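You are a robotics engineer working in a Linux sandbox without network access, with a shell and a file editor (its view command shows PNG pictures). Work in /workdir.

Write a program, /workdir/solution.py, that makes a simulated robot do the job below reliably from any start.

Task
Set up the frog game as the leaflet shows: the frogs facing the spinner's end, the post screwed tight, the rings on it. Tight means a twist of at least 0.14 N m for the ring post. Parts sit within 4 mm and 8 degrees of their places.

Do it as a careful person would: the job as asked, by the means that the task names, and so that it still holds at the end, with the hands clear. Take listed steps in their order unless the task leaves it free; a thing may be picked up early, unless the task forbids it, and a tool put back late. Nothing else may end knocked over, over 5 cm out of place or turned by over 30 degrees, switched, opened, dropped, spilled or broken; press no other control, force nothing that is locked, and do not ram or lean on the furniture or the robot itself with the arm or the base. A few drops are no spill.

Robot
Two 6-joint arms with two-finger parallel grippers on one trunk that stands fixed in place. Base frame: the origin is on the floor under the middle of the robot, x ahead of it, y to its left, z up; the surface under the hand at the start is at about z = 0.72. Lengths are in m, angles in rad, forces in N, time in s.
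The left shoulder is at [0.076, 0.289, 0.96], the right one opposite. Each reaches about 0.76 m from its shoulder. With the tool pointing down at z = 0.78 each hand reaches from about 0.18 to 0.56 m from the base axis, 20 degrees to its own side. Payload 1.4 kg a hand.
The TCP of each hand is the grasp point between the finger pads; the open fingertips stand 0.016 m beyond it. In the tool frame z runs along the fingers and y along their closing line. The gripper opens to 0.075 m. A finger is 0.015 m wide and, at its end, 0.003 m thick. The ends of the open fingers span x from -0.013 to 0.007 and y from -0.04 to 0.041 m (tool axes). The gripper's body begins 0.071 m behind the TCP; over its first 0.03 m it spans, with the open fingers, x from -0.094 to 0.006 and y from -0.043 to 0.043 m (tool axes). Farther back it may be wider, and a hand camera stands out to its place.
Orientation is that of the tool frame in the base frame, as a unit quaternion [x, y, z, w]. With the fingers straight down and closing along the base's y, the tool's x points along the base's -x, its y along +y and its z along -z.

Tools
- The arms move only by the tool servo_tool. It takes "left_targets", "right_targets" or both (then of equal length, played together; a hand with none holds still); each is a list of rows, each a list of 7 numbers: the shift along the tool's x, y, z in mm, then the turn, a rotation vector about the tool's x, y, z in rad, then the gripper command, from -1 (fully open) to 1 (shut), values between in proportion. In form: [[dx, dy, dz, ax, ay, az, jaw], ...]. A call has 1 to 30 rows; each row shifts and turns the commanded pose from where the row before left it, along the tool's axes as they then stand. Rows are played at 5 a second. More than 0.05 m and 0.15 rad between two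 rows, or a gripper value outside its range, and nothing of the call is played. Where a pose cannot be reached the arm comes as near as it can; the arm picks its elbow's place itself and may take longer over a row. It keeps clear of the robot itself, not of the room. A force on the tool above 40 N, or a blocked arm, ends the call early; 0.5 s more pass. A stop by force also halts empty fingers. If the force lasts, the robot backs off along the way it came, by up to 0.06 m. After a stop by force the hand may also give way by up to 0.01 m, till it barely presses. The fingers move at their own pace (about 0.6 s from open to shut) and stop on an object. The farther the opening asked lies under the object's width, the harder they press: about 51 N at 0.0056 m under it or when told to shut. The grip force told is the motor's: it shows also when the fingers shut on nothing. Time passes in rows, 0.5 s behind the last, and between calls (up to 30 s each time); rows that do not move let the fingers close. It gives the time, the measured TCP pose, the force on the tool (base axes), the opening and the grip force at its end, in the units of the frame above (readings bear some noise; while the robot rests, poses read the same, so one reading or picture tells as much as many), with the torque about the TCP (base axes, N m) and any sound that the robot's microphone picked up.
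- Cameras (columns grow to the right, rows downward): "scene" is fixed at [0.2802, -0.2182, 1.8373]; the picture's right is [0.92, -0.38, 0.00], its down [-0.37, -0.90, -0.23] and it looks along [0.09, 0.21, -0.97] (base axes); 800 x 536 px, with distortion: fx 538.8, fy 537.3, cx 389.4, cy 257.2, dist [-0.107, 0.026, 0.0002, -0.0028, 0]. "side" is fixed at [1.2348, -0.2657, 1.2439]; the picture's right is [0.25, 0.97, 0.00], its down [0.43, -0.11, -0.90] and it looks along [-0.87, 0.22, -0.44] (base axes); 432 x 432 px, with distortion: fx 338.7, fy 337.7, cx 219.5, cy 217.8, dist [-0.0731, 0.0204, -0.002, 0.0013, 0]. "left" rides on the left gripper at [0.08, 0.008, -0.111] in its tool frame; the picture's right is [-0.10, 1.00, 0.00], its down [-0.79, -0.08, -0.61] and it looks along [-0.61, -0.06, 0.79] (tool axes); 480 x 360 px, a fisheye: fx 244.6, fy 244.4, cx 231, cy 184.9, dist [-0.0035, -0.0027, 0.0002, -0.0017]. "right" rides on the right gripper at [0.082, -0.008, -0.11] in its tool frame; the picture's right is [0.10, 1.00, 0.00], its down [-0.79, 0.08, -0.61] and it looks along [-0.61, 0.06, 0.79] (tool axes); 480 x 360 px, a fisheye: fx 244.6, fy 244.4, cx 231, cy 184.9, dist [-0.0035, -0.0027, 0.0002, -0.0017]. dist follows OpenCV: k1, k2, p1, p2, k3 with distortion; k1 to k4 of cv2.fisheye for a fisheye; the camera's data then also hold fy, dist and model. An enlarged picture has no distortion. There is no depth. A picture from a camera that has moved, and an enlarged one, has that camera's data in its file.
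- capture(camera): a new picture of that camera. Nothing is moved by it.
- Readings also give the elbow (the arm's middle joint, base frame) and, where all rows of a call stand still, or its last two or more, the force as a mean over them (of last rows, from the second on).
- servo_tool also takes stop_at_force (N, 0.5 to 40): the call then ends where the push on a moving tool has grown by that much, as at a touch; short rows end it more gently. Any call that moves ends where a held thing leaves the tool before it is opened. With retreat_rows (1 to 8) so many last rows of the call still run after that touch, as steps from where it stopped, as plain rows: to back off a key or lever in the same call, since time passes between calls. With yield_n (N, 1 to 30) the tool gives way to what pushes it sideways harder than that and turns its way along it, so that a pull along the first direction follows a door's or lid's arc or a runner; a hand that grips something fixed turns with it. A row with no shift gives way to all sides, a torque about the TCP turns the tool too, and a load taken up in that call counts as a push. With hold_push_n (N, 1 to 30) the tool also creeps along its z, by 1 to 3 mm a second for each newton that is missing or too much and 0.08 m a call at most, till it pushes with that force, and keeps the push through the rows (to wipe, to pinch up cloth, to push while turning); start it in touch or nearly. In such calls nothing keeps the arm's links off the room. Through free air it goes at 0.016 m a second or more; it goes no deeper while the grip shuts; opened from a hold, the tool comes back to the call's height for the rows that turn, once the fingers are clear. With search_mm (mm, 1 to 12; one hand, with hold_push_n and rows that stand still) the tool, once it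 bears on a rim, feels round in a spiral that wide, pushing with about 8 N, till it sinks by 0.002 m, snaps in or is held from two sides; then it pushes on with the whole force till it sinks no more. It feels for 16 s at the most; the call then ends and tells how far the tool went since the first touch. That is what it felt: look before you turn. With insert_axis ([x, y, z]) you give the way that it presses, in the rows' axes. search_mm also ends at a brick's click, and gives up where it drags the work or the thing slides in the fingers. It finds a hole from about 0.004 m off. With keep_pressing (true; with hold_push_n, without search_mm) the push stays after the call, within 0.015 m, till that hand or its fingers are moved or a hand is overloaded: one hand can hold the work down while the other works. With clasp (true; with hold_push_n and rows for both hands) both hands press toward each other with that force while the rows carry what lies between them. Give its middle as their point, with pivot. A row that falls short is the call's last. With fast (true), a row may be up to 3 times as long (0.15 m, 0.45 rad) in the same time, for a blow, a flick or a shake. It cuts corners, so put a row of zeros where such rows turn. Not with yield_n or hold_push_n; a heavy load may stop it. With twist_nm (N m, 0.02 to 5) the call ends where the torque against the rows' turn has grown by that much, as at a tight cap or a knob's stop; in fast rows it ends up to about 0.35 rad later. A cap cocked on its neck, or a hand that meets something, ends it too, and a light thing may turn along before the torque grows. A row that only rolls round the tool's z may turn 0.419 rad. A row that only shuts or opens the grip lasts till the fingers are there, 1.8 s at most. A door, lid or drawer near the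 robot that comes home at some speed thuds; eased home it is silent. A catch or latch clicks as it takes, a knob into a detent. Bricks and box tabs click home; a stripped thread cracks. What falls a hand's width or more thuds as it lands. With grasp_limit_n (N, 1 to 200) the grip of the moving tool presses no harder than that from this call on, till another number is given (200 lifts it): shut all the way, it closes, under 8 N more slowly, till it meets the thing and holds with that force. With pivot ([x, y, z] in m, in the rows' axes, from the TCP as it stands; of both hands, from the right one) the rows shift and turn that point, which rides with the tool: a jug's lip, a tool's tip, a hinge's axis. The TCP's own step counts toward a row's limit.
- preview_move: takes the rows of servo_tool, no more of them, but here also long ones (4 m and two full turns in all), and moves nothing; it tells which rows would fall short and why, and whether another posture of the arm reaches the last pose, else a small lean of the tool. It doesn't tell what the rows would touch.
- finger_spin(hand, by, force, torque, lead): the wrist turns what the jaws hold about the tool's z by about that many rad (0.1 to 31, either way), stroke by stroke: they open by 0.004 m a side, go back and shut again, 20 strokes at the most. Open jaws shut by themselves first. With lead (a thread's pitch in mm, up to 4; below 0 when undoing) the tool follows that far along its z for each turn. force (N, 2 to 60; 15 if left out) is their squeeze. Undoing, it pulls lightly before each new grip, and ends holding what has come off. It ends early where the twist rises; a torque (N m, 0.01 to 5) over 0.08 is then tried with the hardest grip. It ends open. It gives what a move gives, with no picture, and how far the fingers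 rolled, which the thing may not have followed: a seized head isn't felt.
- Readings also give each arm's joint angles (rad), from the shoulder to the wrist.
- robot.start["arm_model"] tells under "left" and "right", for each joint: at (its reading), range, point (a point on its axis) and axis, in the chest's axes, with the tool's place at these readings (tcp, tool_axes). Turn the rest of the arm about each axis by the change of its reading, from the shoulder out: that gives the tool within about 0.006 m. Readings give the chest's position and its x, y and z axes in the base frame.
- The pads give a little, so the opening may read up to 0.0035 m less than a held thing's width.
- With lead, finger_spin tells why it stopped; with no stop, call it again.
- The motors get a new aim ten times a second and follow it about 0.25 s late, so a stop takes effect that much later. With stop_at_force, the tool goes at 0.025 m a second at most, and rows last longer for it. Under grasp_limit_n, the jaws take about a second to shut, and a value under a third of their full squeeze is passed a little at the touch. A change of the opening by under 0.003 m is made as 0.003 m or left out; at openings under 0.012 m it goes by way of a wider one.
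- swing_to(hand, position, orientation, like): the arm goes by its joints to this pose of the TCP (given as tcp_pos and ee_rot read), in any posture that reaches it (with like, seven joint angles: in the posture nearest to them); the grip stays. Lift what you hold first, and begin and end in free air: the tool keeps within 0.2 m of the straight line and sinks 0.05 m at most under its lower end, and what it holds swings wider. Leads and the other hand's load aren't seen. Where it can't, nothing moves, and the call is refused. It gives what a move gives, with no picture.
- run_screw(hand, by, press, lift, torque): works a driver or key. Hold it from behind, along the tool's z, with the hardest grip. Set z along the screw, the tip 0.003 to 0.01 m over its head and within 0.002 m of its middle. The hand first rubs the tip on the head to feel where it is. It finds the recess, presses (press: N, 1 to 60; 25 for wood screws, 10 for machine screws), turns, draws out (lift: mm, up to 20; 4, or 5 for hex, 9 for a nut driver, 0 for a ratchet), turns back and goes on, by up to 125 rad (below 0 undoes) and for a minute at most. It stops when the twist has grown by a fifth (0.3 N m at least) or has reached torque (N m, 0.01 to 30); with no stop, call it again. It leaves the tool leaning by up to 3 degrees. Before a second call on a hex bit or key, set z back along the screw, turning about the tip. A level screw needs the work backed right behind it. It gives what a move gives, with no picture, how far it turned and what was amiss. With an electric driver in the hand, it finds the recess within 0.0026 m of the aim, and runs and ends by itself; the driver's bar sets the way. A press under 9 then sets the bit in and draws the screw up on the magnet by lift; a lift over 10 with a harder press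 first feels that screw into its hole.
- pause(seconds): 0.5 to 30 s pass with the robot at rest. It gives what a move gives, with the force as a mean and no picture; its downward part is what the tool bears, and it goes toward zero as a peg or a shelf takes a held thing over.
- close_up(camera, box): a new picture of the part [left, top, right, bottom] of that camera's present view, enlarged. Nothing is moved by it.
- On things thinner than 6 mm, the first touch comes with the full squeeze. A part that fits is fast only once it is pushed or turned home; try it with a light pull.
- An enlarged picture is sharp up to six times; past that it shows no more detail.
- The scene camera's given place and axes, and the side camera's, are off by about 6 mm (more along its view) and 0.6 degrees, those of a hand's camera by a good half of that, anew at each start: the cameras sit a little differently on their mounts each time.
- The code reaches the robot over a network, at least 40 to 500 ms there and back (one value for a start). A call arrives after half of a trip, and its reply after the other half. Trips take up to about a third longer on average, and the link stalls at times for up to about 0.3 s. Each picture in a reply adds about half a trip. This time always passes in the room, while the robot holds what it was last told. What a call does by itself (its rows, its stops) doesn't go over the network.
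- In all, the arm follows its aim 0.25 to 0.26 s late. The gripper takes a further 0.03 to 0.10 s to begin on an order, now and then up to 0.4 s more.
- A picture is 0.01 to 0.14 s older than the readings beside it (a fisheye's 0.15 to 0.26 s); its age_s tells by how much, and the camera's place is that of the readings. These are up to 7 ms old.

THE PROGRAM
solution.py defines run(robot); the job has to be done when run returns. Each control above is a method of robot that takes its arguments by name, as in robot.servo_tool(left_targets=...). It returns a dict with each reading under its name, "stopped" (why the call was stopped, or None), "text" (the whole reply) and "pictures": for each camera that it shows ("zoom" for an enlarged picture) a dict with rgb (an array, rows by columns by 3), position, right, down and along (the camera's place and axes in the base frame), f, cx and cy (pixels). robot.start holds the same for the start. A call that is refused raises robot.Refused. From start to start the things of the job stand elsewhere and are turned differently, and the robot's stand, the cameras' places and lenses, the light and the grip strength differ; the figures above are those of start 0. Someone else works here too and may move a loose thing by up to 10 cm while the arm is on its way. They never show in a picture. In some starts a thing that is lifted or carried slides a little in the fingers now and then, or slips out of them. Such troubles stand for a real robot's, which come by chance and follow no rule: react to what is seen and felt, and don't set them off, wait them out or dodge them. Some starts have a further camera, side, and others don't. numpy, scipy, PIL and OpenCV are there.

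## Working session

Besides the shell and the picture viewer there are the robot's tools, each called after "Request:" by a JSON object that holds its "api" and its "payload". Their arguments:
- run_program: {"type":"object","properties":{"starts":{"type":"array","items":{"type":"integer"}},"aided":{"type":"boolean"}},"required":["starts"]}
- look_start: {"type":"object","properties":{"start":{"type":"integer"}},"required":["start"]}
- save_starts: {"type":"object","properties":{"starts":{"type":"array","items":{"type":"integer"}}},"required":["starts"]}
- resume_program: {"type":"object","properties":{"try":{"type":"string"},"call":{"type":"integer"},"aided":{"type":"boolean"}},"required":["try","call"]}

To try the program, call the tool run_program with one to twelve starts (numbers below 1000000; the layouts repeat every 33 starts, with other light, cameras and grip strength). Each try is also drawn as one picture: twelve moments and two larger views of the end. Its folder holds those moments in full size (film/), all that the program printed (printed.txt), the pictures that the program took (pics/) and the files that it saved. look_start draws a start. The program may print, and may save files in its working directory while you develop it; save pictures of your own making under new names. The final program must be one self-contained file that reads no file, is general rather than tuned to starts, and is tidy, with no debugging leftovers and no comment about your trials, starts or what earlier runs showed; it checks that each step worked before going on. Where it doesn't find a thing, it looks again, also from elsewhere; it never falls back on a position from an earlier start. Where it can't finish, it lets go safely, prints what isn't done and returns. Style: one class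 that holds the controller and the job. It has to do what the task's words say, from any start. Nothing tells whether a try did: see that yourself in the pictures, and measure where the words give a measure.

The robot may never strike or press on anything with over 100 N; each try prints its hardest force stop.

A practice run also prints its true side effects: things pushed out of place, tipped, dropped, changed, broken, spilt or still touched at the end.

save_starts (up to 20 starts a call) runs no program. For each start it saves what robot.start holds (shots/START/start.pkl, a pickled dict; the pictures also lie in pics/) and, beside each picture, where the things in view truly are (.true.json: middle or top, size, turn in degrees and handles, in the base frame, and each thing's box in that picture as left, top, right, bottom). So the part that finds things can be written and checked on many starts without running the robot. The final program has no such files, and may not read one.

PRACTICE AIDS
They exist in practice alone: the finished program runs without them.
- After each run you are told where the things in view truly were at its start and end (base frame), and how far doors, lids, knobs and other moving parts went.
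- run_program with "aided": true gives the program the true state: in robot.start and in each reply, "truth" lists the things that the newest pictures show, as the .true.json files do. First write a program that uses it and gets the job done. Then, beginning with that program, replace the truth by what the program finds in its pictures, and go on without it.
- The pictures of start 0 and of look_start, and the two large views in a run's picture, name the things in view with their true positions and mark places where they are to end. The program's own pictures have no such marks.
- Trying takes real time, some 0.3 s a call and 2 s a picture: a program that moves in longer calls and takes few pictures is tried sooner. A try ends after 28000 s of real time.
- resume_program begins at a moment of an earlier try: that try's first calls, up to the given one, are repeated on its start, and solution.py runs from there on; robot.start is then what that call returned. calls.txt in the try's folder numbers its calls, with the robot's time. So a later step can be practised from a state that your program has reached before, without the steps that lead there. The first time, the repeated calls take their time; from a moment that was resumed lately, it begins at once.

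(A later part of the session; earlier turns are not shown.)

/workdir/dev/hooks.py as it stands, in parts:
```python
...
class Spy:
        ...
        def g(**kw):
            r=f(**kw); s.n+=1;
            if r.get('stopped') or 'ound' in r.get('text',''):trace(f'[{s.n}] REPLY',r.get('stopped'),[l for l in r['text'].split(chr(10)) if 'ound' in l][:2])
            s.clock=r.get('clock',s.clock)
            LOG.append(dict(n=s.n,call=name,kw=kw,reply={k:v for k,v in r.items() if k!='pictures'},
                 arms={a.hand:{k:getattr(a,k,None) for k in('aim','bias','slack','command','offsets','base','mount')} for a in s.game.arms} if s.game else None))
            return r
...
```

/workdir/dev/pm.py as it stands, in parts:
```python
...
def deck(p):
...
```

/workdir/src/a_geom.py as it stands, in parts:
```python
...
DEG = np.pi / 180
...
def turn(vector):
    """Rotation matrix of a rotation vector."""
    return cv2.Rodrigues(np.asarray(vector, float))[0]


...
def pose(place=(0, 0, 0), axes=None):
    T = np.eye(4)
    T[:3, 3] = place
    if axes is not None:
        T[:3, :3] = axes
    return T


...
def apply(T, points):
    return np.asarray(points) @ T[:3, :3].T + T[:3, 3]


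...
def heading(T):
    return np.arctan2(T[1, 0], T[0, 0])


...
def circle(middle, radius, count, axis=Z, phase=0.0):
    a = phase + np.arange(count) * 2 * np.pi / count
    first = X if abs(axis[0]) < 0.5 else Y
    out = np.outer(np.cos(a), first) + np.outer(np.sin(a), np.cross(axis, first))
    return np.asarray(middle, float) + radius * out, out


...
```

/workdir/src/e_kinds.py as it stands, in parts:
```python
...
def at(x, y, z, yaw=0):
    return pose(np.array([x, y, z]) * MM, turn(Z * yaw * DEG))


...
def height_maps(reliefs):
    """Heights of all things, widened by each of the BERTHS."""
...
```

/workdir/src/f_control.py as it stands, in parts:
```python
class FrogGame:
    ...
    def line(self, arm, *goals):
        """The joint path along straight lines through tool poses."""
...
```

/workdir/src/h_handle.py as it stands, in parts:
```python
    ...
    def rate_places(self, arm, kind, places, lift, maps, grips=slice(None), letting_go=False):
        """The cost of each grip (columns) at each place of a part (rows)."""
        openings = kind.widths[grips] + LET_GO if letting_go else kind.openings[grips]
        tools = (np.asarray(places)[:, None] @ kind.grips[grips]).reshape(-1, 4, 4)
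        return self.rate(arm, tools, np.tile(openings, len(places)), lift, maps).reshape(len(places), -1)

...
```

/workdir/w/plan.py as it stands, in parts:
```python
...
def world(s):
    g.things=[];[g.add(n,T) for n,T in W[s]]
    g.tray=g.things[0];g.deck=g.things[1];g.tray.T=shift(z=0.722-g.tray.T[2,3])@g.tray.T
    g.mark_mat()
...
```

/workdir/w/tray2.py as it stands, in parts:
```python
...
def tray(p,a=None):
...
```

View /tmp/a.png

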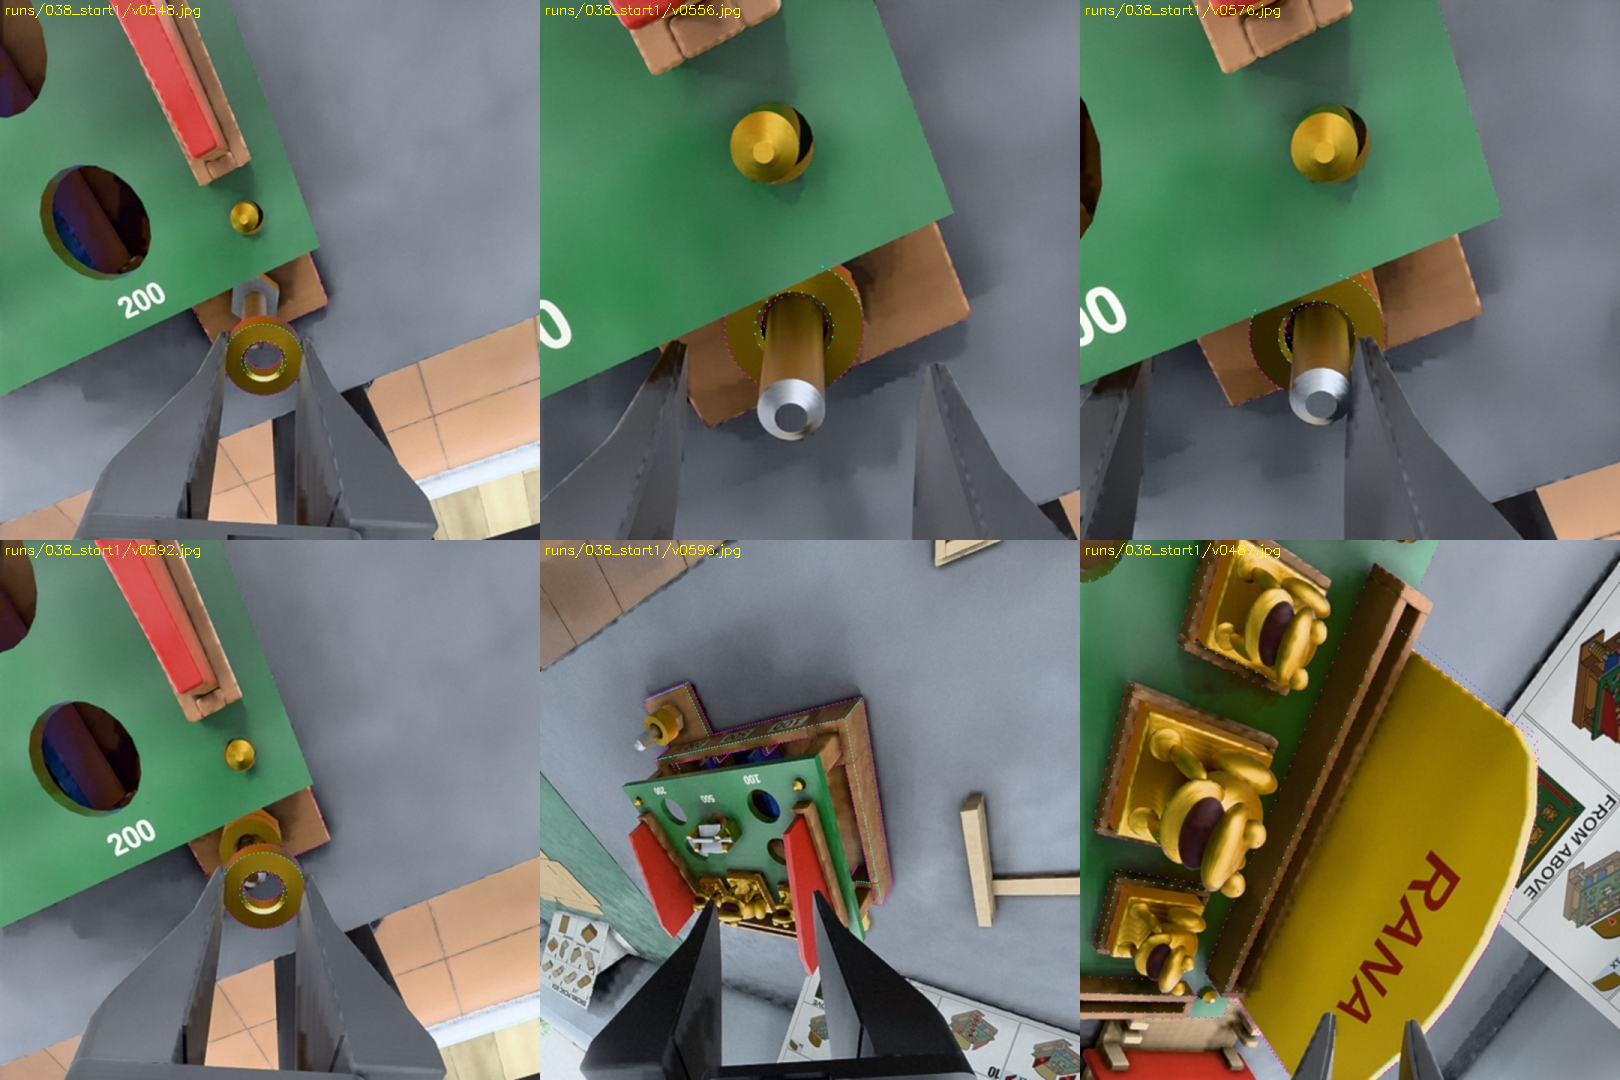

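```bash
cd /workdir && awk '/checkpoint 6 /,/checkpoint 12 /' runs/038_start1/trace.txt | cut -c1-150 | grep -v -E "\] (over|corner|level|edge|at grip)"
```

```text
== checkpoint 6 call 190 cpu 35
[190 365s] plan post hand=right cost=5.87 rest=True tilt=47.5
[193 377s] locate post sup=0.88 n=200 sh=1.00 off=[-0.1   8.4  -3.58  0.7  -0.13  0.26]
[200 387s] shut width=10.4 force=59.8 miss=[-2.4  -2.48  0.18  0.59 -0.49 -0.24]
[203 396s] held post sup=0.91 n=67 sh=0.41 off=[-0.42  0.07  1.74  0.39 -0.4  -0.07] slid=False
[207 404s] plan post hand=right cost=0.94 rest=False tilt=0.0
[209 407s] locate post sup=0.88 n=222 sh=1.00 off=[-3.03 -0.85 -1.94  0.37  0.75  0.1 ]
[214 415s] shut width=10.4 force=60.0 miss=[ 0.47  0.12 -1.39  0.04 -0.03 -0.17]
[217 424s] held post sup=0.78 n=181 sh=0.82 off=[0.52 0.62 0.55 0.4  0.01 0.12] slid=False
[217 424s] locate tray sup=0.92 n=331 sh=0.36 off=[-0.21 -0.55 -0.93  0.11 -0.07 -0.04]
[220 429s] landed   off=[-0.3  -1.04  2.65 -0.09  0.07 -0.42]
[221 431s] home     off=[-0.63 -0.82  2.45 -0.12  0.16 -0.37]
[222 434s] stroke total=1.3 M=0.05 first=-0.9 last=1.3
[226 445s] stroke total=3.5 M=0.06 first=-0.9 last=1.3
[230 457s] stroke total=5.7 M=0.08 first=-0.9 last=1.3
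[234 468s] stroke total=7.9 M=0.05 first=-0.9 last=1.3
[238 479s] stroke total=10.1 M=0.05 first=-0.9 last=1.3
[242 491s] stroke total=12.3 M=0.07 first=-0.9 last=1.3
[246 502s] stroke total=14.5 M=0.06 first=-0.9 last=1.3
[250 514s] stroke total=16.7 M=0.06 first=-0.9 last=1.3
[254 525s] stroke total=18.9 M=0.16 first=-0.9 last=1.3
[258 536s] stroke total=21.1 M=0.25 first=-0.9 last=1.3
[261 539s] turn sup=0.85 n=200 sh=1.00 yaw=27.94
[264 552s] locate post sup=0.92 n=99 sh=1.00 off=[-1.39  2.76 -1.01 -0.49  0.2   0.24]
[270 561s] shut width=22.7 force=60.4 miss=[-0.63 -0.35 -0.04  0.1  -0.24  0.22]
[271 562s] tighten angle=0.02 M=0.36 w=22.7
== checkpoint 7 call 273 cpu 41
[273 566s] plan deck hand=left cost=0.98 rest=False tilt=18.0
[275 572s] locate deck sup=0.82 n=1057 sh=0.77 off=[-1.95 -0.24  0.31  0.26  0.08  0.04]
[278 578s] shut width=44.8 force=59.4 miss=[-0.45 -1.03  0.59 -0.22 -0.08 -0.01]
[281 584s] held deck sup=0.82 n=915 sh=0.68 off=[ 0.24  0.03 -0.33  0.14 -0.1  -0.02] slid=False
[281 584s] locate tray sup=0.80 n=319 sh=0.33 off=[ 0.58  4.05 -0.91  0.29  0.03  0.05]
[283 586s] held deck sup=0.82 n=914 sh=0.68 off=[ 0.19  0.02 -0.33  0.13 -0.08 -0.01] slid=False
[283 586s] locate tray sup=0.84 n=326 sh=0.35 off=[ 1.09 -0.18 -0.67  0.23  0.07 -0.16]
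[286 593s] landed   off=[-0.4  -3.05  1.86 -0.35 -0.09 -0.14]
[287 594s] home     off=[-1.21 -0.51 -0.46 -0.02 -0.09  0.11]
[290 598s] locate tray sup=0.82 n=288 sh=0.31 off=[ 0.77 -0.47 -0.88  0.19  0.01 -0.17]
[290 598s] inspect sup=0.84 n=1038 sh=0.76 off=[-0.3  -0.6   0.02 -0.01  0.06  0.03]
[290 598s]   other sup=0.84 n=1039 sh=0.76 off=[-0.3  -0.65  0.06 -0.02  0.06  0.02] z=0.07 astray=False
== checkpoint 8 call 290 cpu 46
[290 598s] plan large frog hand=right cost=6.68 rest=False tilt=26.0
[293 609s] locate large frog sup=0.89 n=329 sh=1.00 off=[ 0.89 -2.81  0.19 -0.07 -0.37 -0.16]
[293 609s] plan large frog hand=right cost=5.0 rest=True tilt=2.0
[295 613s] locate large frog sup=0.93 n=345 sh=1.00 off=[-0.65 -2.41 -0.53 -0.61 -0.39  0.08]
[298 619s] shut width=43.5 force=60.3 miss=[ 0.13  0.81  0.32  0.05  0.28 -0.2 ]
[301 623s] held large frog sup=0.86 n=290 sh=0.92 off=[-0.19 -0.18  0.21  0.07 -0.02 -0.03] slid=False
[305 630s] plan large frog hand=right cost=1.95 rest=False tilt=34.0
[307 633s] locate large frog sup=0.89 n=355 sh=1.00 off=[ 0.86  2.36  0.62  0.31 -0.29 -0.19]
[312 642s] shut width=43.1 force=59.6 miss=[0.14 0.79 0.24 0.17 0.1  0.1 ]
[315 648s] held large frog sup=0.61 n=297 sh=0.89 off=[ 0.08  0.5  -0.97 -0.14 -0.09 -0.05] slid=False
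[315 648s] locate deck sup=0.78 n=850 sh=0.63 off=[ 2.33  0.31  0.4  -0.01 -0.32 -0.67]
[317 652s] held large frog sup=0.72 n=299 sh=0.89 off=[-0.03  0.16 -0.73 -0.2   0.08 -0.16] slid=False
[317 652s] locate deck sup=0.79 n=856 sh=0.67 off=[-2.01 -1.54  0.67 -0.04 -0.3   0.19]
[319 655s] held large frog sup=0.69 n=296 sh=0.89 off=[-0.07  0.15 -0.83 -0.43  0.12 -0.07] slid=False
[319 655s] locate deck sup=0.78 n=871 sh=0.68 off=[ 0.61  0.3   0.72 -0.07 -0.27 -0.  ]
[321 659s] landed   low=[-3.89 -3.91  2.97] high=[-3.77 -4.04  6.17] rot=[ 3.38  4.16 -0.29] sides=[ 1 -1]
[325 668s] upright  low=[2.   0.97 0.16] high=[ 2.    0.87 -0.31] rot=[-0.22 -0.62 -0.12] sides=[ 1 -1]
[326 669s] home     low=[ 1.32 -1.03 -0.54] high=[ 1.32 -1.28 -0.7 ] rot=[ 0.02 -0.21 -0.32] sides=[ 1 -1]
[329 673s] locate deck sup=0.93 n=426 sh=0.32 off=[ 1.83  0.12  0.27  0.05 -0.28  0.06]
[329 673s] inspect sup=0.87 n=317 sh=0.89 off=[-0.04  0.44 -0.49  0.24 -0.12 -0.02]
[329 673s]   other sup=0.87 n=317 sh=0.89 off=[-0.04  0.59 -0.56  0.38 -0.13 -0.01] z=0.13 astray=False
== checkpoint 9 call 329 cpu 53
[329 673s] plan small frog hand=right cost=5.26 rest=True tilt=18.0
[331 680s] locate small frog sup=0.95 n=230 sh=1.00 off=[ 2.73 -0.16 -1.74 -0.34  0.18 -0.43]
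[334 685s] shut width=28.8 force=59.8 miss=[ 0.07  0.05  0.   -0.18  0.1  -0.03]
[337 690s] held small frog sup=0.90 n=207 sh=0.92 off=[ 0.22  0.82  0.24 -0.31  0.09  0.01] slid=False
[341 697s] plan small frog hand=left cost=2.12 rest=False tilt=26.0
[344 710s] locate small frog sup=0.92 n=245 sh=1.00 off=[-4.17  5.49 -1.12  0.72 -0.16  0.16]
[348 717s] shut width=28.8 force=60.6 miss=[-0.28  0.89  0.54  0.07  0.08 -0.14]
[351 724s] held small frog sup=0.77 n=209 sh=0.87 off=[ 0.24 -0.15 -0.57 -0.15  0.12  0.05] slid=False
[351 724s] locate deck sup=0.81 n=695 sh=0.51 off=[ 0.51  0.17  0.33  0.48 -0.01  0.52]
[356 732s] landed   low=[-2.47 -1.6   2.03] high=[-2.32 -1.65  5.08] rot=[ 3.99 -5.82  0.3 ] sides=[-1 -1]
[360 740s] upright  low=[ 2.3   1.33 -1.57] high=[ 2.3   1.22 -1.74] rot=[-0.21  0.32  0.21] sides=[-1 -1]
[361 741s] home     low=[ 2.1   0.22 -1.  ] high=[ 2.1   0.05 -1.13] rot=[-0.23  0.25  0.32] sides=[-1 -1]
[364 745s] locate deck sup=0.93 n=387 sh=0.28 off=[-1.52  0.34 -0.18  0.31  0.05  0.11]
[364 745s] inspect sup=0.89 n=215 sh=0.88 off=[-0.37  0.18 -0.87  0.29 -0.11 -0.63]
[364 745s]   other sup=0.90 n=208 sh=0.87 off=[-0.31  0.43 -0.93  0.63 -0.2  -0.72] z=0.18 astray=False
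== checkpoint 10 call 364 cpu 58
[364 745s] plan small frog hand=right cost=3.65 rest=False tilt=26.0
[367 754s] locate small frog sup=0.94 n=245 sh=1.00 off=[-4.88  6.92  0.1   0.71  0.76  0.02]
[373 764s] shut width=32.9 force=59.8 miss=[-0.45  1.06 -0.64 -0.06 -0.07 -0.06]
[376 772s] held small frog sup=0.78 n=211 sh=0.88 off=[ 1.43  0.03  1.06 -0.13  0.26  0.12] slid=False
[376 772s] locate deck sup=0.87 n=752 sh=0.57 off=[-1.78 -1.7  -0.2   0.34  0.04 -0.29]
[378 776s] held small frog sup=0.82 n=212 sh=0.88 off=[ 0.95 -0.08  0.62 -0.11  0.27  0.05] slid=False
[378 776s] locate deck sup=0.84 n=733 sh=0.56 off=[ 0.   -0.54 -0.2   0.33  0.05  0.04]
[381 782s] landed   low=[-2.83 -2.32  2.96] high=[-2.66 -2.36  6.09] rot=[ 3.79  5.98 -0.26] sides=[ 1 -1]
[385 790s] upright  low=[2.51 1.72 0.27] high=[ 2.51  1.82 -0.05] rot=[-0.4  -0.61  0.18] sides=[ 1 -1]
[386 791s] home     low=[2.42 1.22 0.15] high=[ 2.42  1.31 -0.17] rot=[-0.41 -0.6   0.16] sides=[ 1 -1]
[389 795s] locate deck sup=0.88 n=464 sh=0.34 off=[-0.11 -0.56  0.34  0.22  0.11  0.07]
[389 795s] inspect sup=0.91 n=214 sh=0.87 off=[ 0.31 -0.65 -0.39  0.17  0.37 -0.03]
[389 795s]   other sup=0.90 n=216 sh=0.88 off=[ 0.34 -0.64 -0.02  0.17  1.06 -0.04] z=0.55 astray=False
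== checkpoint 11 call 389 cpu 64
[389 795s] plan spinner hand=right cost=1.88 rest=False tilt=20.0
[391 804s] locate spinner sup=0.90 n=162 sh=1.00 off=[-5.17 -8.94 -2.05 -0.4   0.13  0.08]
[398 814s] shut width=52.6 force=59.8 miss=[-0.11 -1.48 -1.72  0.29  0.31 -0.17]
[401 821s] held spinner sup=0.90 n=165 sh=0.91 off=[-0.14 -0.69  1.9   1.03 -1.32  0.97] slid=False
[401 821s] locate deck sup=0.82 n=933 sh=0.67 off=[ 4.34  0.99 -0.99 -0.17 -0.37 -0.25]
[406 830s] landed   off=[-1.71  0.5   6.34  0.26  0.33 -0.07]
[407 832s] home     off=[-1.29  1.49  4.26  0.38  0.39  0.07]
[410 835s] locate deck sup=0.88 n=496 sh=0.36 off=[ 0.1  -0.34 -1.59 -0.05 -0.46  0.07]
[410 835s] inspect sup=0.90 n=159 sh=0.83 off=[-0.11  1.64 -0.63 75.56 -0.18  0.  ]
[410 835s]   other sup=0.90 n=158 sh=0.83 off=[-0.15  2.06 -0.99 76.08 -0.46 -0.03] z=0.45 astray=False
== checkpoint 12 call 410 cpu 68
```

```bash
cd /workdir && cat build.py dev/core.py w/top.py; python3 build.py p3; time python3 w/plan.py "range(19)"
```

```text
import sys,glob
src=''.join(open(f).read() for f in sorted(glob.glob('/workdir/src/*.py')))
if len(sys.argv)>1:
    src+='\n\n'+open('/workdir/dev/hooks.py').read()+'\n\n'+open(f'/workdir/dev/{sys.argv[1]}.py').read()
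open('/workdir/solution.py','w').write(src)
compile(src,'s','exec');print(src.count('\n'),'lines')
import glob as _g
exec(compile(''.join(open(_f).read() for _f in sorted(_g.glob('/workdir/src/*.py'))),'src','exec'))
def told(r,h): return pose_read(r,h)
np.set_printoptions(precision=3,suppress=True,linewidth=170)
from plan import *
def top(path=None):
    im=np.full((450,1000,3),230,np.uint8)
    def px(p):return (int((0.55-p[1])*900),int((0.72-p[0])*900))
    cv2.fillConvexPoly(im,cv2.convexHull(np.array([px((np.array(ij)+.5)*CELL+MAP_LOW) for ij in np.argwhere(g.mat)[::7]],np.int32)),(255,255,255))
    for t in g.things:
        c={'wood':(60,120,180),'pale':(150,200,220),'green':(0,140,0),'blue':(255,0,0),'red':(0,0,255),'yellow':(0,200,255),'brass':(0,130,160),'steel':(90,90,90)}[t.kind.stuff]
        for h in t.kind.model.hulls:cv2.polylines(im,[cv2.convexHull(np.array([px(p) for p in apply(t.T,h)],np.int32))],True,c,1)
    return im
if __name__=='__main__':
    ims=[]
    for s in eval(sys.argv[1]):
        world(s);im=top();cv2.putText(im,str(s),(10,30),0,1,(0,0,0));ims.append(im[:,50:])
    if len(ims)%2:ims.append(ims[0]*0)
    cv2.imwrite('/tmp/m.png',np.vstack([np.hstack(ims[i:i+2]) for i in range(0,len(ims),2)]))
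2065 lines
0 12s di:r1/26 di:r1/18 le:l1/26 le:r2/34 le:l1/26 le:l1/2 po:r10/19>r5/48>r1/0 de:l1/18 la:r6/26 sm:r3/42 sm:r5/2>r2/18 sp:r2/10 ba:r3/58 si:r2/34 si:r1/18 ri:r1/16 ri:r4/24
1 8s di:r2/34 di:r2/26 le:l1/6 le:r2/42 le:l1/10 le:l1/2 po:r5/48>r1/0 de:l1/10 la:r5/26 sm:l4/10 sm:r3/18 sp:r2/20 ba:r3/58 si:r3/50 si:r1/26 ri:r1/8 ri:r3/8 ri:r3/8
2 11s di:r3/42 di:r2/42 le:l1/26 le:l3/50 le:l1/18 le:l1/2 po:r9/3>r6/48>r1/0 de:l1/18 sm:r6/26>l2/34 sp:l2/20 ba:r6/74 si:r7/66 si:r2/34 ri:r1/8 ri:r3/8 ri:r3/8 ri:r4/8
3 11s di:l2/34 di:r1/26 le:l1/6 le:l2/26 le:l1/2 le:l1/6 po:r9/17>r6/48>r1/0 de:l1/10 la:r2/42 sm:l3/6 sm:l5/42 sp:r2/30 ba:r3/50 si:l4/58 si:r1/18 ri:r2/0 ri:r3/0 ri:r3/0
4 12s di:r3/42 di:r2/34 le:l1/26 le:l2/42 le:l1/18 le:l1/2 po:r9/8>r6/48>r1/0 de:l1/18 la:r3/50 sm:r6/2>l3/42 sm:r7/26>l3/42 sp:r3/40 ba:r5/74 si:r6/66 si:r2/34 ri:r1/8 ri:r3/8 ri:r3/8 ri:r3/8
5 4s di:l2/34 di:l2/42 le:l1/26 le:l2/42 le:l1/18 le:l1/2 po:[L] de:l1/18 la:r6/26>l2/26 sm:r6/18>l2/26 sm:r6/6>l3/42 sp:r4/50 ba:[lr] si:l3/50 si:r2/42 ri:r1/16 ri:l3/16 ri:r4/24
6 9s di:r2/26 di:r2/34 le:l2/34 le:r3/50 le:l2/26 le:l1/2 po:r9/3>r5/48>r1/0 de:l1/26 la:r2/50 sm:l4/42 sm:[LR] sp:r2/20 ba:r5/74 si:r3/42 si:r2/26 ri:r2/32 ri:r4/16 ri:r4/24
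7 12s di:l3/50 di:r3/42 le:l1/26 le:l2/42 le:l1/18 le:l1/2 po:r9/3>l6/48>l1/0 de:l1/18 la:l2/26 sm:l3/34 sm:r6/10>l2/34 sp:[LR] ba:[lr] si:l4/58 si:r2/42 ri:r2/16 ri:r4/8 ri:r4/8 ri:r4/8
8 10s di:l2/26 di:r2/26 le:l1/18 le:l2/34 le:l1/10 le:l1/2 po:r11/33>l6/48>l1/0 de:l1/10 la:r3/42 sm:l2/26 sm:r5/2>l2/26 sp:r3/30 ba:r4/66 si:l3/50 si:r1/18 ri:r1/8 ri:r3/8 ri:r4/8
9 15s di:r1/26 di:r1/18 le:l1/14 le:r2/42 le:l1/18 le:l1/2 po:r9/8>r6/48>r1/0 de:l1/18 la:[LR] sm:r6/2>r2/34 sm:r2/18 sp:r2/20 ba:r3/58 si:r2/34 si:r1/18 ri:r1/8 ri:r3/16 ri:r4/24
10 11s di:r2/34 di:r2/34 le:l2/34 le:l3/50 le:l1/26 le:l1/2 po:r11/19>r6/48>r1/0 de:l1/18 la:r6/14>r2/42 sm:l3/42 sm:r2/34 sp:r3/40 ba:r6/74 si:r3/58 si:r2/26 ri:r1/24 ri:r4/8 ri:r4/32
11 13s di:r2/42 di:r2/34 le:l2/42 le:l6/2>r2/42 le:l2/42 le:l1/18 po:r10/19>l6/48>r1/0 de:l2/34 la:r6/18>r2/50 sm:r5/50 sm:r3/42 sp:r3/40 ba:[r] si:r3/50 si:r2/42 ri:r2/40 ri:r3/16 ri:r4/16 ri:r4/24
real	2m11.467s
user	2m13.183s
sys	0m4.240s
```

```bash
cd /workdir && python3 w/top.py "[5,6,7,9,11,2]"
```

```text
(no output)
```

View /tmp/m.png

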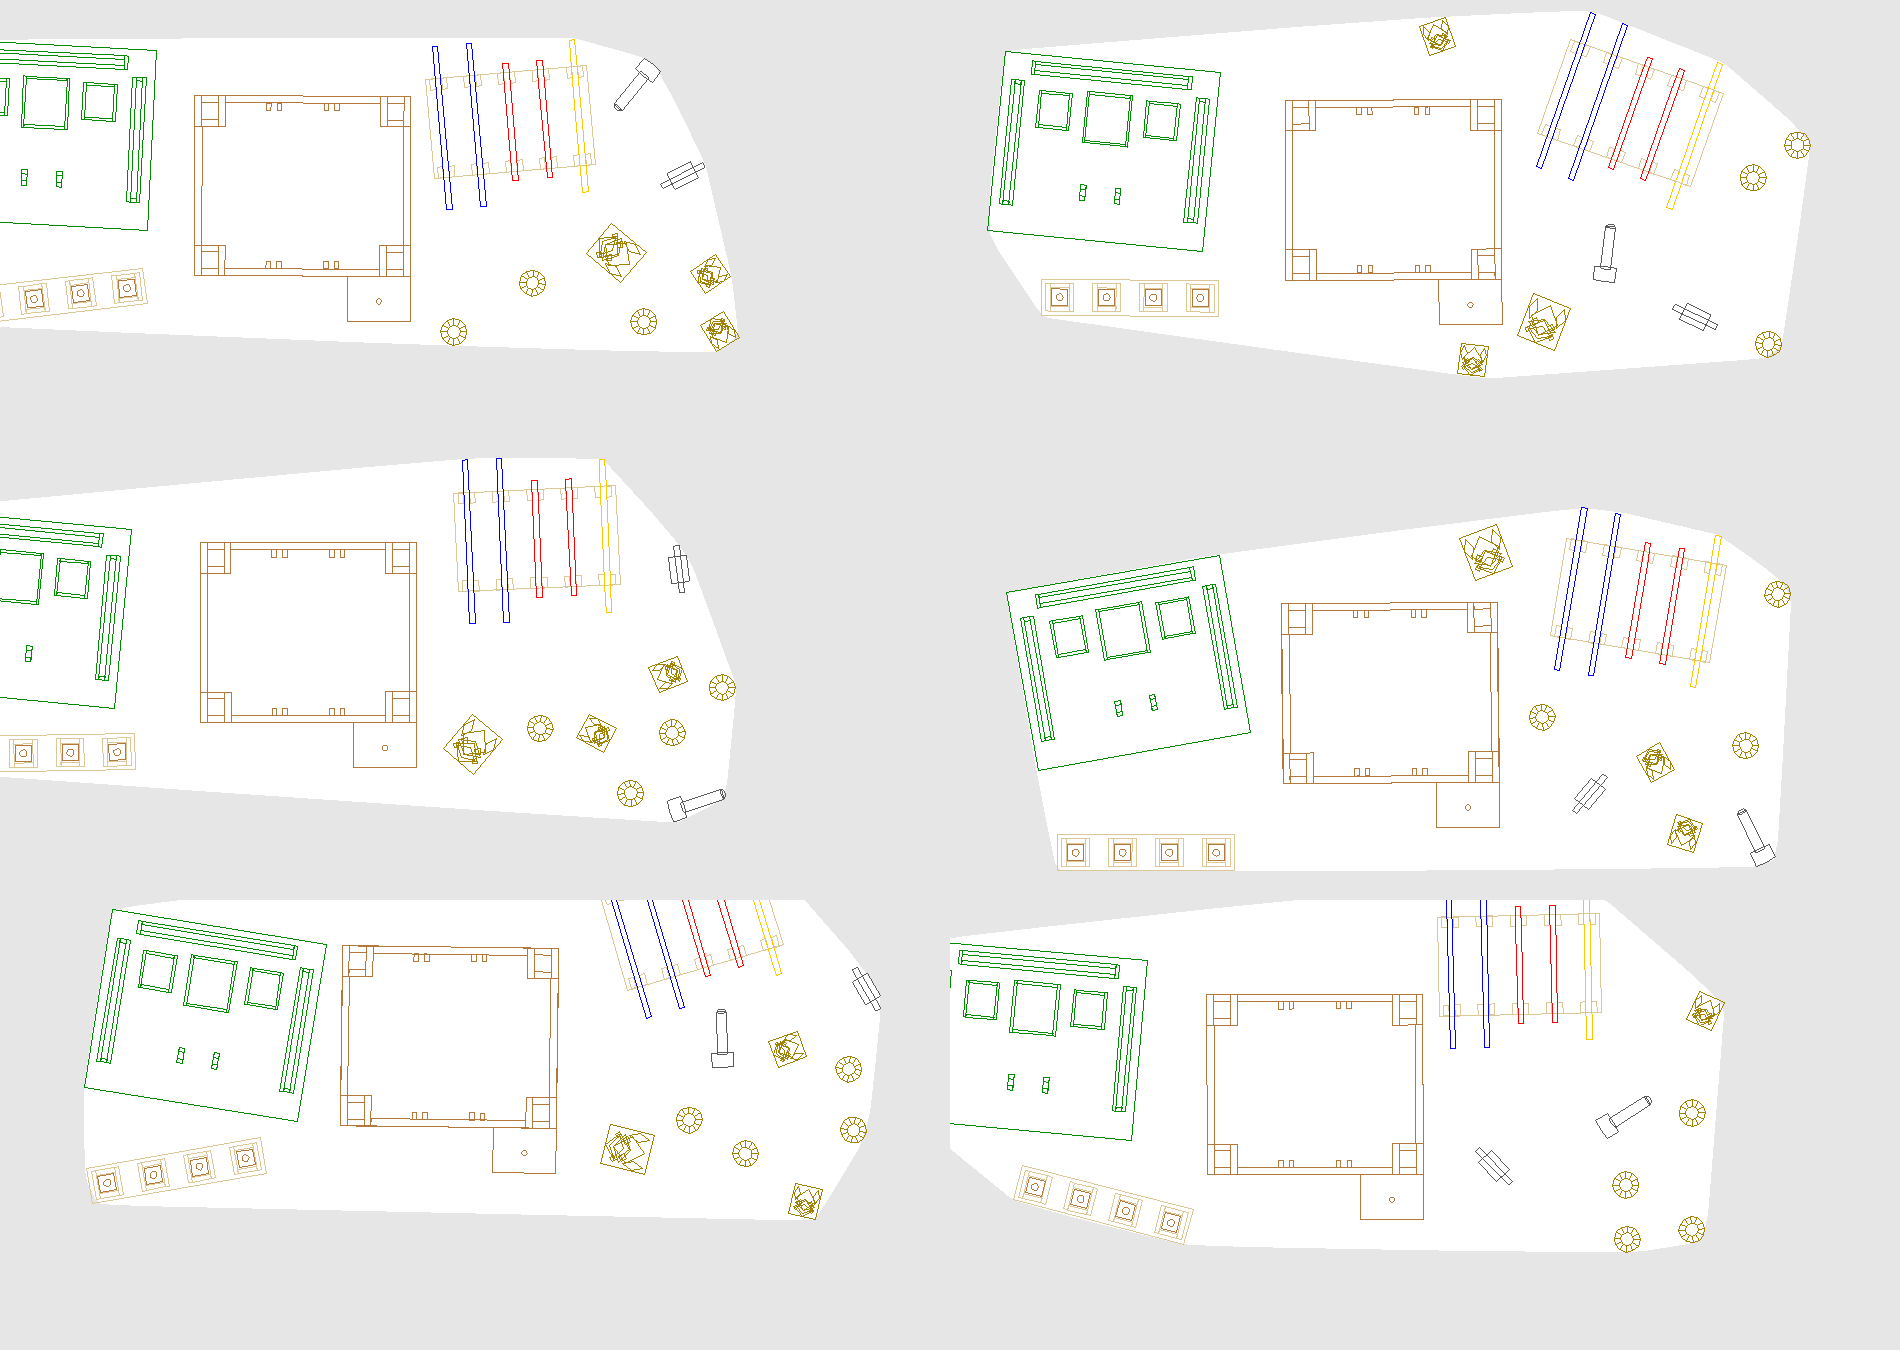

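```bash
cd /workdir && cat > w/traymap.py <<'E'
from plan import *
for s in range(12):
    world(s);print(s,(g.tray.T[:2,3]*1000).round(),round(np.degrees(heading(g.tray.T)),1),'rack',[(t.T[:2,3]*1000).round() for t in g.things if t.kind.name=='back board'])
world(0)
k=g.kinds['back board'];maps=height_maps([])
for yaw in (-20,-10,0,10,20):
    print('yaw',yaw)
    for x in np.arange(0.58,0.41,-0.02):
        row=[]
        for y in np.arange(0.2,-0.041,-0.03):
            T=pose((x,y,0.722),turn(Z*(yaw-90)*DEG))@at(0,85,91)
            c=[(g.rate_places(a,k,T@k.symmetry,0.032,maps,letting_go=True)+k.costs).min() for a in g.arms]
            row.append('/'.join('  -' if np.isinf(v) else f'{v:3.1f}' for v in c))
        print(f'{x:.2f}',' '.join(row))
E
python3 w/traymap.py
```

```text
0 [457.  -5.] -90.1 rack [array([ 523., -324.])]
1 [442.  60.] -90.6 rack [array([ 570., -250.])]
2 [515.  89.] -89.9 rack [array([ 650., -214.])]
3 [417. 104.] -90.3 rack [array([ 509., -229.])]
4 [493.  97.] -90.1 rack [array([ 652., -244.])]
5 [513. 158.] -90.2 rack [array([ 591., -149.])]
6 [509.   2.] -89.8 rack [array([ 569., -333.])]
7 [517. 152.] -90.0 rack [array([ 625., -178.])]
8 [459. 103.] -89.9 rack [array([ 499., -209.])]
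9 [450.   5.] -89.5 rack [array([ 540., -345.])]
10 [512.  55.] -90.2 rack [array([ 580., -252.])]
11 [568.  -5.] -90.7 rack [array([ 719., -347.])]
yaw -20
0.58   -/3.5   -/3.1   -/2.9   -/2.8   -/2.6   -/2.5   -/2.4   -/2.4   -/2.3
0.56   -/3.0   -/2.8   -/2.6   -/2.4   -/2.3   -/2.3   -/2.2   -/2.2   -/2.1
0.54   -/2.7   -/2.5   -/2.4   -/2.2   -/2.1   -/2.1   -/2.0   -/1.9   -/1.9
0.52   -/2.4   -/2.3   -/2.1   -/2.0   -/2.0   -/1.9   -/1.8   -/1.8   -/1.7
0.50   -/2.3   -/2.1   -/2.0   -/1.9   -/1.8   -/1.7   -/1.6   -/1.6   -/1.6
0.48   -/2.1   -/2.0   -/1.8   -/1.7   -/1.6   -/1.6   -/1.5   -/1.4   -/1.4
0.46 4.2/2.0   -/1.8   -/1.7   -/1.6   -/1.5   -/1.4   -/1.3   -/1.3   -/1.2
0.44 2.0/1.8 3.9/1.7   -/1.6   -/1.5   -/1.4   -/1.3   -/1.2   -/1.2   -/1.1
0.42 1.6/1.7 2.1/1.6 2.2/1.5 2.5/1.3 3.6/1.3   -/1.2 5.9/1.1 5.3/1.1   -/1.0
yaw -10
0.58   -/  -   -/  -   -/  -   -/  -   -/5.4   -/4.4   -/4.3   -/4.9   -/  -
0.56   -/  -   -/  -   -/3.9   -/3.4   -/3.2   -/3.1   -/3.1   -/3.0   -/3.2
0.54   -/4.2   -/3.3   -/3.1   -/2.9   -/2.7   -/2.6   -/2.5   -/2.4   -/2.4
0.52   -/3.1   -/2.9   -/2.7   -/2.5   -/2.4   -/2.3   -/2.2   -/2.2   -/2.2
0.50   -/2.8   -/2.5   -/2.4   -/2.3   -/2.2   -/2.1   -/2.0   -/1.9   -/1.9
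0.48   -/2.5   -/2.3   -/2.2   -/2.1   -/1.9   -/1.9   -/1.8   -/1.7   -/1.7
0.46   -/2.3 5.7/2.1   -/2.0   -/1.9 3.9/1.8 3.2/1.7 3.1/1.6 3.2/1.6 3.8/1.5
0.44 2.1/2.1 2.1/2.0 2.3/1.8 2.7/1.7 2.6/1.6 2.5/1.5 2.5/1.4 2.4/1.4 2.5/1.3
0.42 1.6/2.0 1.6/1.8 1.6/1.7 1.5/1.6 1.6/1.5 1.9/1.4 2.1/1.3 2.1/1.2 2.2/1.2
yaw 0
0.58   -/  -   -/  -   -/  -   -/  -   -/  -   -/  -   -/  -   -/  -   -/  -
0.56   -/  -   -/  -   -/  -   -/  -   -/  -   -/  -   -/  -   -/  -   -/  -
0.54   -/  -   -/  -   -/  -   -/  -   -/  -   -/  -   -/  -   -/  -   -/  -
0.52   -/  -   -/  -   -/  -   -/5.7   -/4.5   -/4.4   -/5.5 7.0/  - 4.6/  -
0.50   -/  -   -/4.3 4.6/3.5 3.2/3.2 2.9/3.0 2.7/2.8 2.7/2.7 2.7/2.7 2.8/2.7
0.48 5.6/3.5 3.4/3.1 2.7/2.8 2.5/2.6 2.4/2.4 2.3/2.3 2.3/2.3 2.3/2.3 2.3/2.3
0.46 2.1/3.0 2.1/2.7 2.1/2.5 2.1/2.3 2.0/2.2 2.0/2.1 2.0/2.0 2.0/2.0 2.1/2.0
0.44 1.5/2.6 1.4/2.4 1.2/2.2 1.2/2.1 1.3/2.0 1.3/1.9 1.5/1.8 1.8/1.5 1.9/1.4
0.42 1.2/2.4 1.1/2.2 1.0/2.0 1.0/1.9 1.0/1.8 1.2/1.7 1.5/1.6 1.6/1.5 1.7/1.3
yaw 10
0.58   -/  -   -/  -   -/  -   -/  -   -/  -   -/  - 5.5/  - 4.4/  - 4.4/  -
0.56   -/  -   -/  -   -/  -   -/  - 4.0/  - 3.3/  - 3.1/  - 3.0/  - 3.1/  -
0.54   -/  - 3.7/  - 3.0/  - 2.7/  - 2.5/  - 2.4/  - 2.4/  - 2.5/  - 2.5/  -
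0.52 3.1/  - 2.6/  - 2.4/  - 2.3/  - 2.2/  - 2.2/  - 2.2/  - 2.2/  - 2.2/  -
0.50 2.5/  - 2.3/  - 2.1/  - 2.0/  - 2.0/  - 1.9/  - 1.9/  - 2.0/  - 2.0/  -
0.48 1.8/  - 1.5/  - 1.4/  - 1.4/  - 1.5/  - 1.7/  - 1.7/  - 1.8/  - 1.9/  -
0.46 1.2/  - 1.1/  - 1.1/  - 1.2/  - 1.5/  - 1.5/4.2 1.5/3.3 1.6/3.1 1.7/3.1
0.44 1.0/  - 0.9/4.1 1.0/3.5 1.2/3.0 1.3/2.7 1.3/2.5 1.4/2.4 1.4/2.4 1.5/2.5
0.42 0.8/3.4 0.8/3.0 1.0/2.6 1.1/2.4 1.1/2.3 1.2/2.2 1.2/2.2 1.3/2.1 1.4/2.0
yaw 20
0.58 4.1/  - 2.9/  - 2.5/  - 2.4/  - 2.3/  - 2.3/  - 2.4/  - 2.4/  - 2.5/  -
0.56 2.5/  - 2.3/  - 2.2/  - 2.2/  - 2.1/  - 2.1/  - 2.1/  - 2.2/  - 2.2/  -
0.54 2.2/  - 2.1/  - 2.0/  - 1.9/  - 1.9/  - 1.9/  - 1.9/  - 2.0/  - 2.0/  -
0.52 2.0/  - 1.7/  - 1.8/  - 1.7/  - 1.7/  - 1.7/  - 1.7/  - 1.8/  - 1.9/  -
0.50 1.3/  - 1.4/  - 1.5/  - 1.5/  - 1.5/  - 1.5/  - 1.6/  - 1.6/  - 1.7/  -
0.48 1.1/  - 1.3/  - 1.4/  - 1.4/  - 1.4/  - 1.4/  - 1.4/  - 1.5/  - 1.5/  -
0.46 1.1/  - 1.2/  - 1.2/  - 1.2/  - 1.2/  - 1.2/  - 1.3/  - 1.3/  - 1.4/  -
0.44 1.0/  - 1.0/  - 1.0/  - 1.0/  - 1.1/  - 1.1/  - 1.1/  - 1.2/  - 1.3/  -
0.42 0.9/  - 0.9/  - 0.9/  - 0.9/  - 0.9/  - 1.0/  - 1.0/5.5 1.1/5.4 1.2/  -
```

```bash
cd /workdir && cat > w/dist.py <<'E'
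from plan import *
from scipy.spatial import cKDTree
im=np.full((700,1000,3),255,np.uint8)
def px(p):return (int((0.45-p[1])*1000),int((0.85-p[0])*1000))
def dense(t):
    pts=[]
    for h in t.kind.model.hulls:
        c=cv2.convexHull((apply(t.T,h)[:,:2]*1e3).astype(np.float32))[:,0]
        for a,b in zip(c,np.roll(c,1,0)):pts+=list(np.linspace(a,b,int(np.linalg.norm(a-b)/2)+2))
    return np.array(pts)
gaps=[]
for s in range(12):
    world(s);D={id(t):dense(t) for t in g.things}
    for t in g.things:
        if t.kind.name in('ring','small frog','large frog','post','spinner'):
            p=apply(t.T,t.kind.middle)
            cv2.putText(im,t.kind.name[:2]+str(s),px(p),0,0.4,{'ri':(0,150,200),'sm':(0,150,0),'la':(0,0,255),'po':(255,0,0),'sp':(0,0,0)}[t.kind.name[:2]])
            d=[(cKDTree(D[id(o)]).query(D[id(t)])[0].min(),o.kind.name) for o in g.things if o is not t]
            gaps.append((round(min(d)[0]),t.kind.name,min(d)[1],s))
    cv2.circle(im,px(g.tray.T[:3,3]),4,(0,0,0),-1)
    cv2.circle(im,px(g.deck.T[:3,3]),4,(0,150,0),-1)
    for t in g.things:
        if t.kind.name=='rack':cv2.circle(im,px(t.T[:3,3]),4,(0,0,255),-1)
for x in np.arange(0.2,0.81,0.1):cv2.line(im,px((x,0.45)),px((x,-0.55)),(200,200,200));cv2.putText(im,f'{x:.1f}',px((x,0.44)),0,0.5,(0,0,0))
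for y in np.arange(-0.5,0.41,0.1):cv2.line(im,px((0.15,y)),px((0.85,y)),(200,200,200));cv2.putText(im,f'{y:.1f}',px((0.16,y)),0,0.5,(0,0,0))
cv2.imwrite('/tmp/m.png',im);print(sorted(gaps)[:25])
E
python3 w/dist.py
```

```text
[(20, 'large frog', 'tray', 6), (20, 'small frog', 'tray', 6), (23, 'large frog', 'small frog', 1), (23, 'small frog', 'large frog', 1), (23, 'spinner', 'side board', 10), (24, 'large frog', 'tray', 9), (25, 'large frog', 'ring', 4), (25, 'post', 'ring', 10), (25, 'ring', 'large frog', 4), (25, 'ring', 'post', 10), (25, 'ring', 'small frog', 7), (25, 'ring', 'small frog', 10), (25, 'small frog', 'ring', 7), (25, 'small frog', 'ring', 10), (26, 'post', 'rack', 5), (27, 'post', 'rack', 0), (27, 'post', 'ring', 7), (27, 'ring', 'post', 7), (27, 'ring', 'tray', 3), (27, 'small frog', 'small frog', 5), (27, 'small frog', 'small frog', 5), (28, 'large frog', 'ring', 11), (28, 'post', 'small frog', 3), (28, 'ring', 'large frog', 11), (28, 'ring', 'rack', 3)]
```

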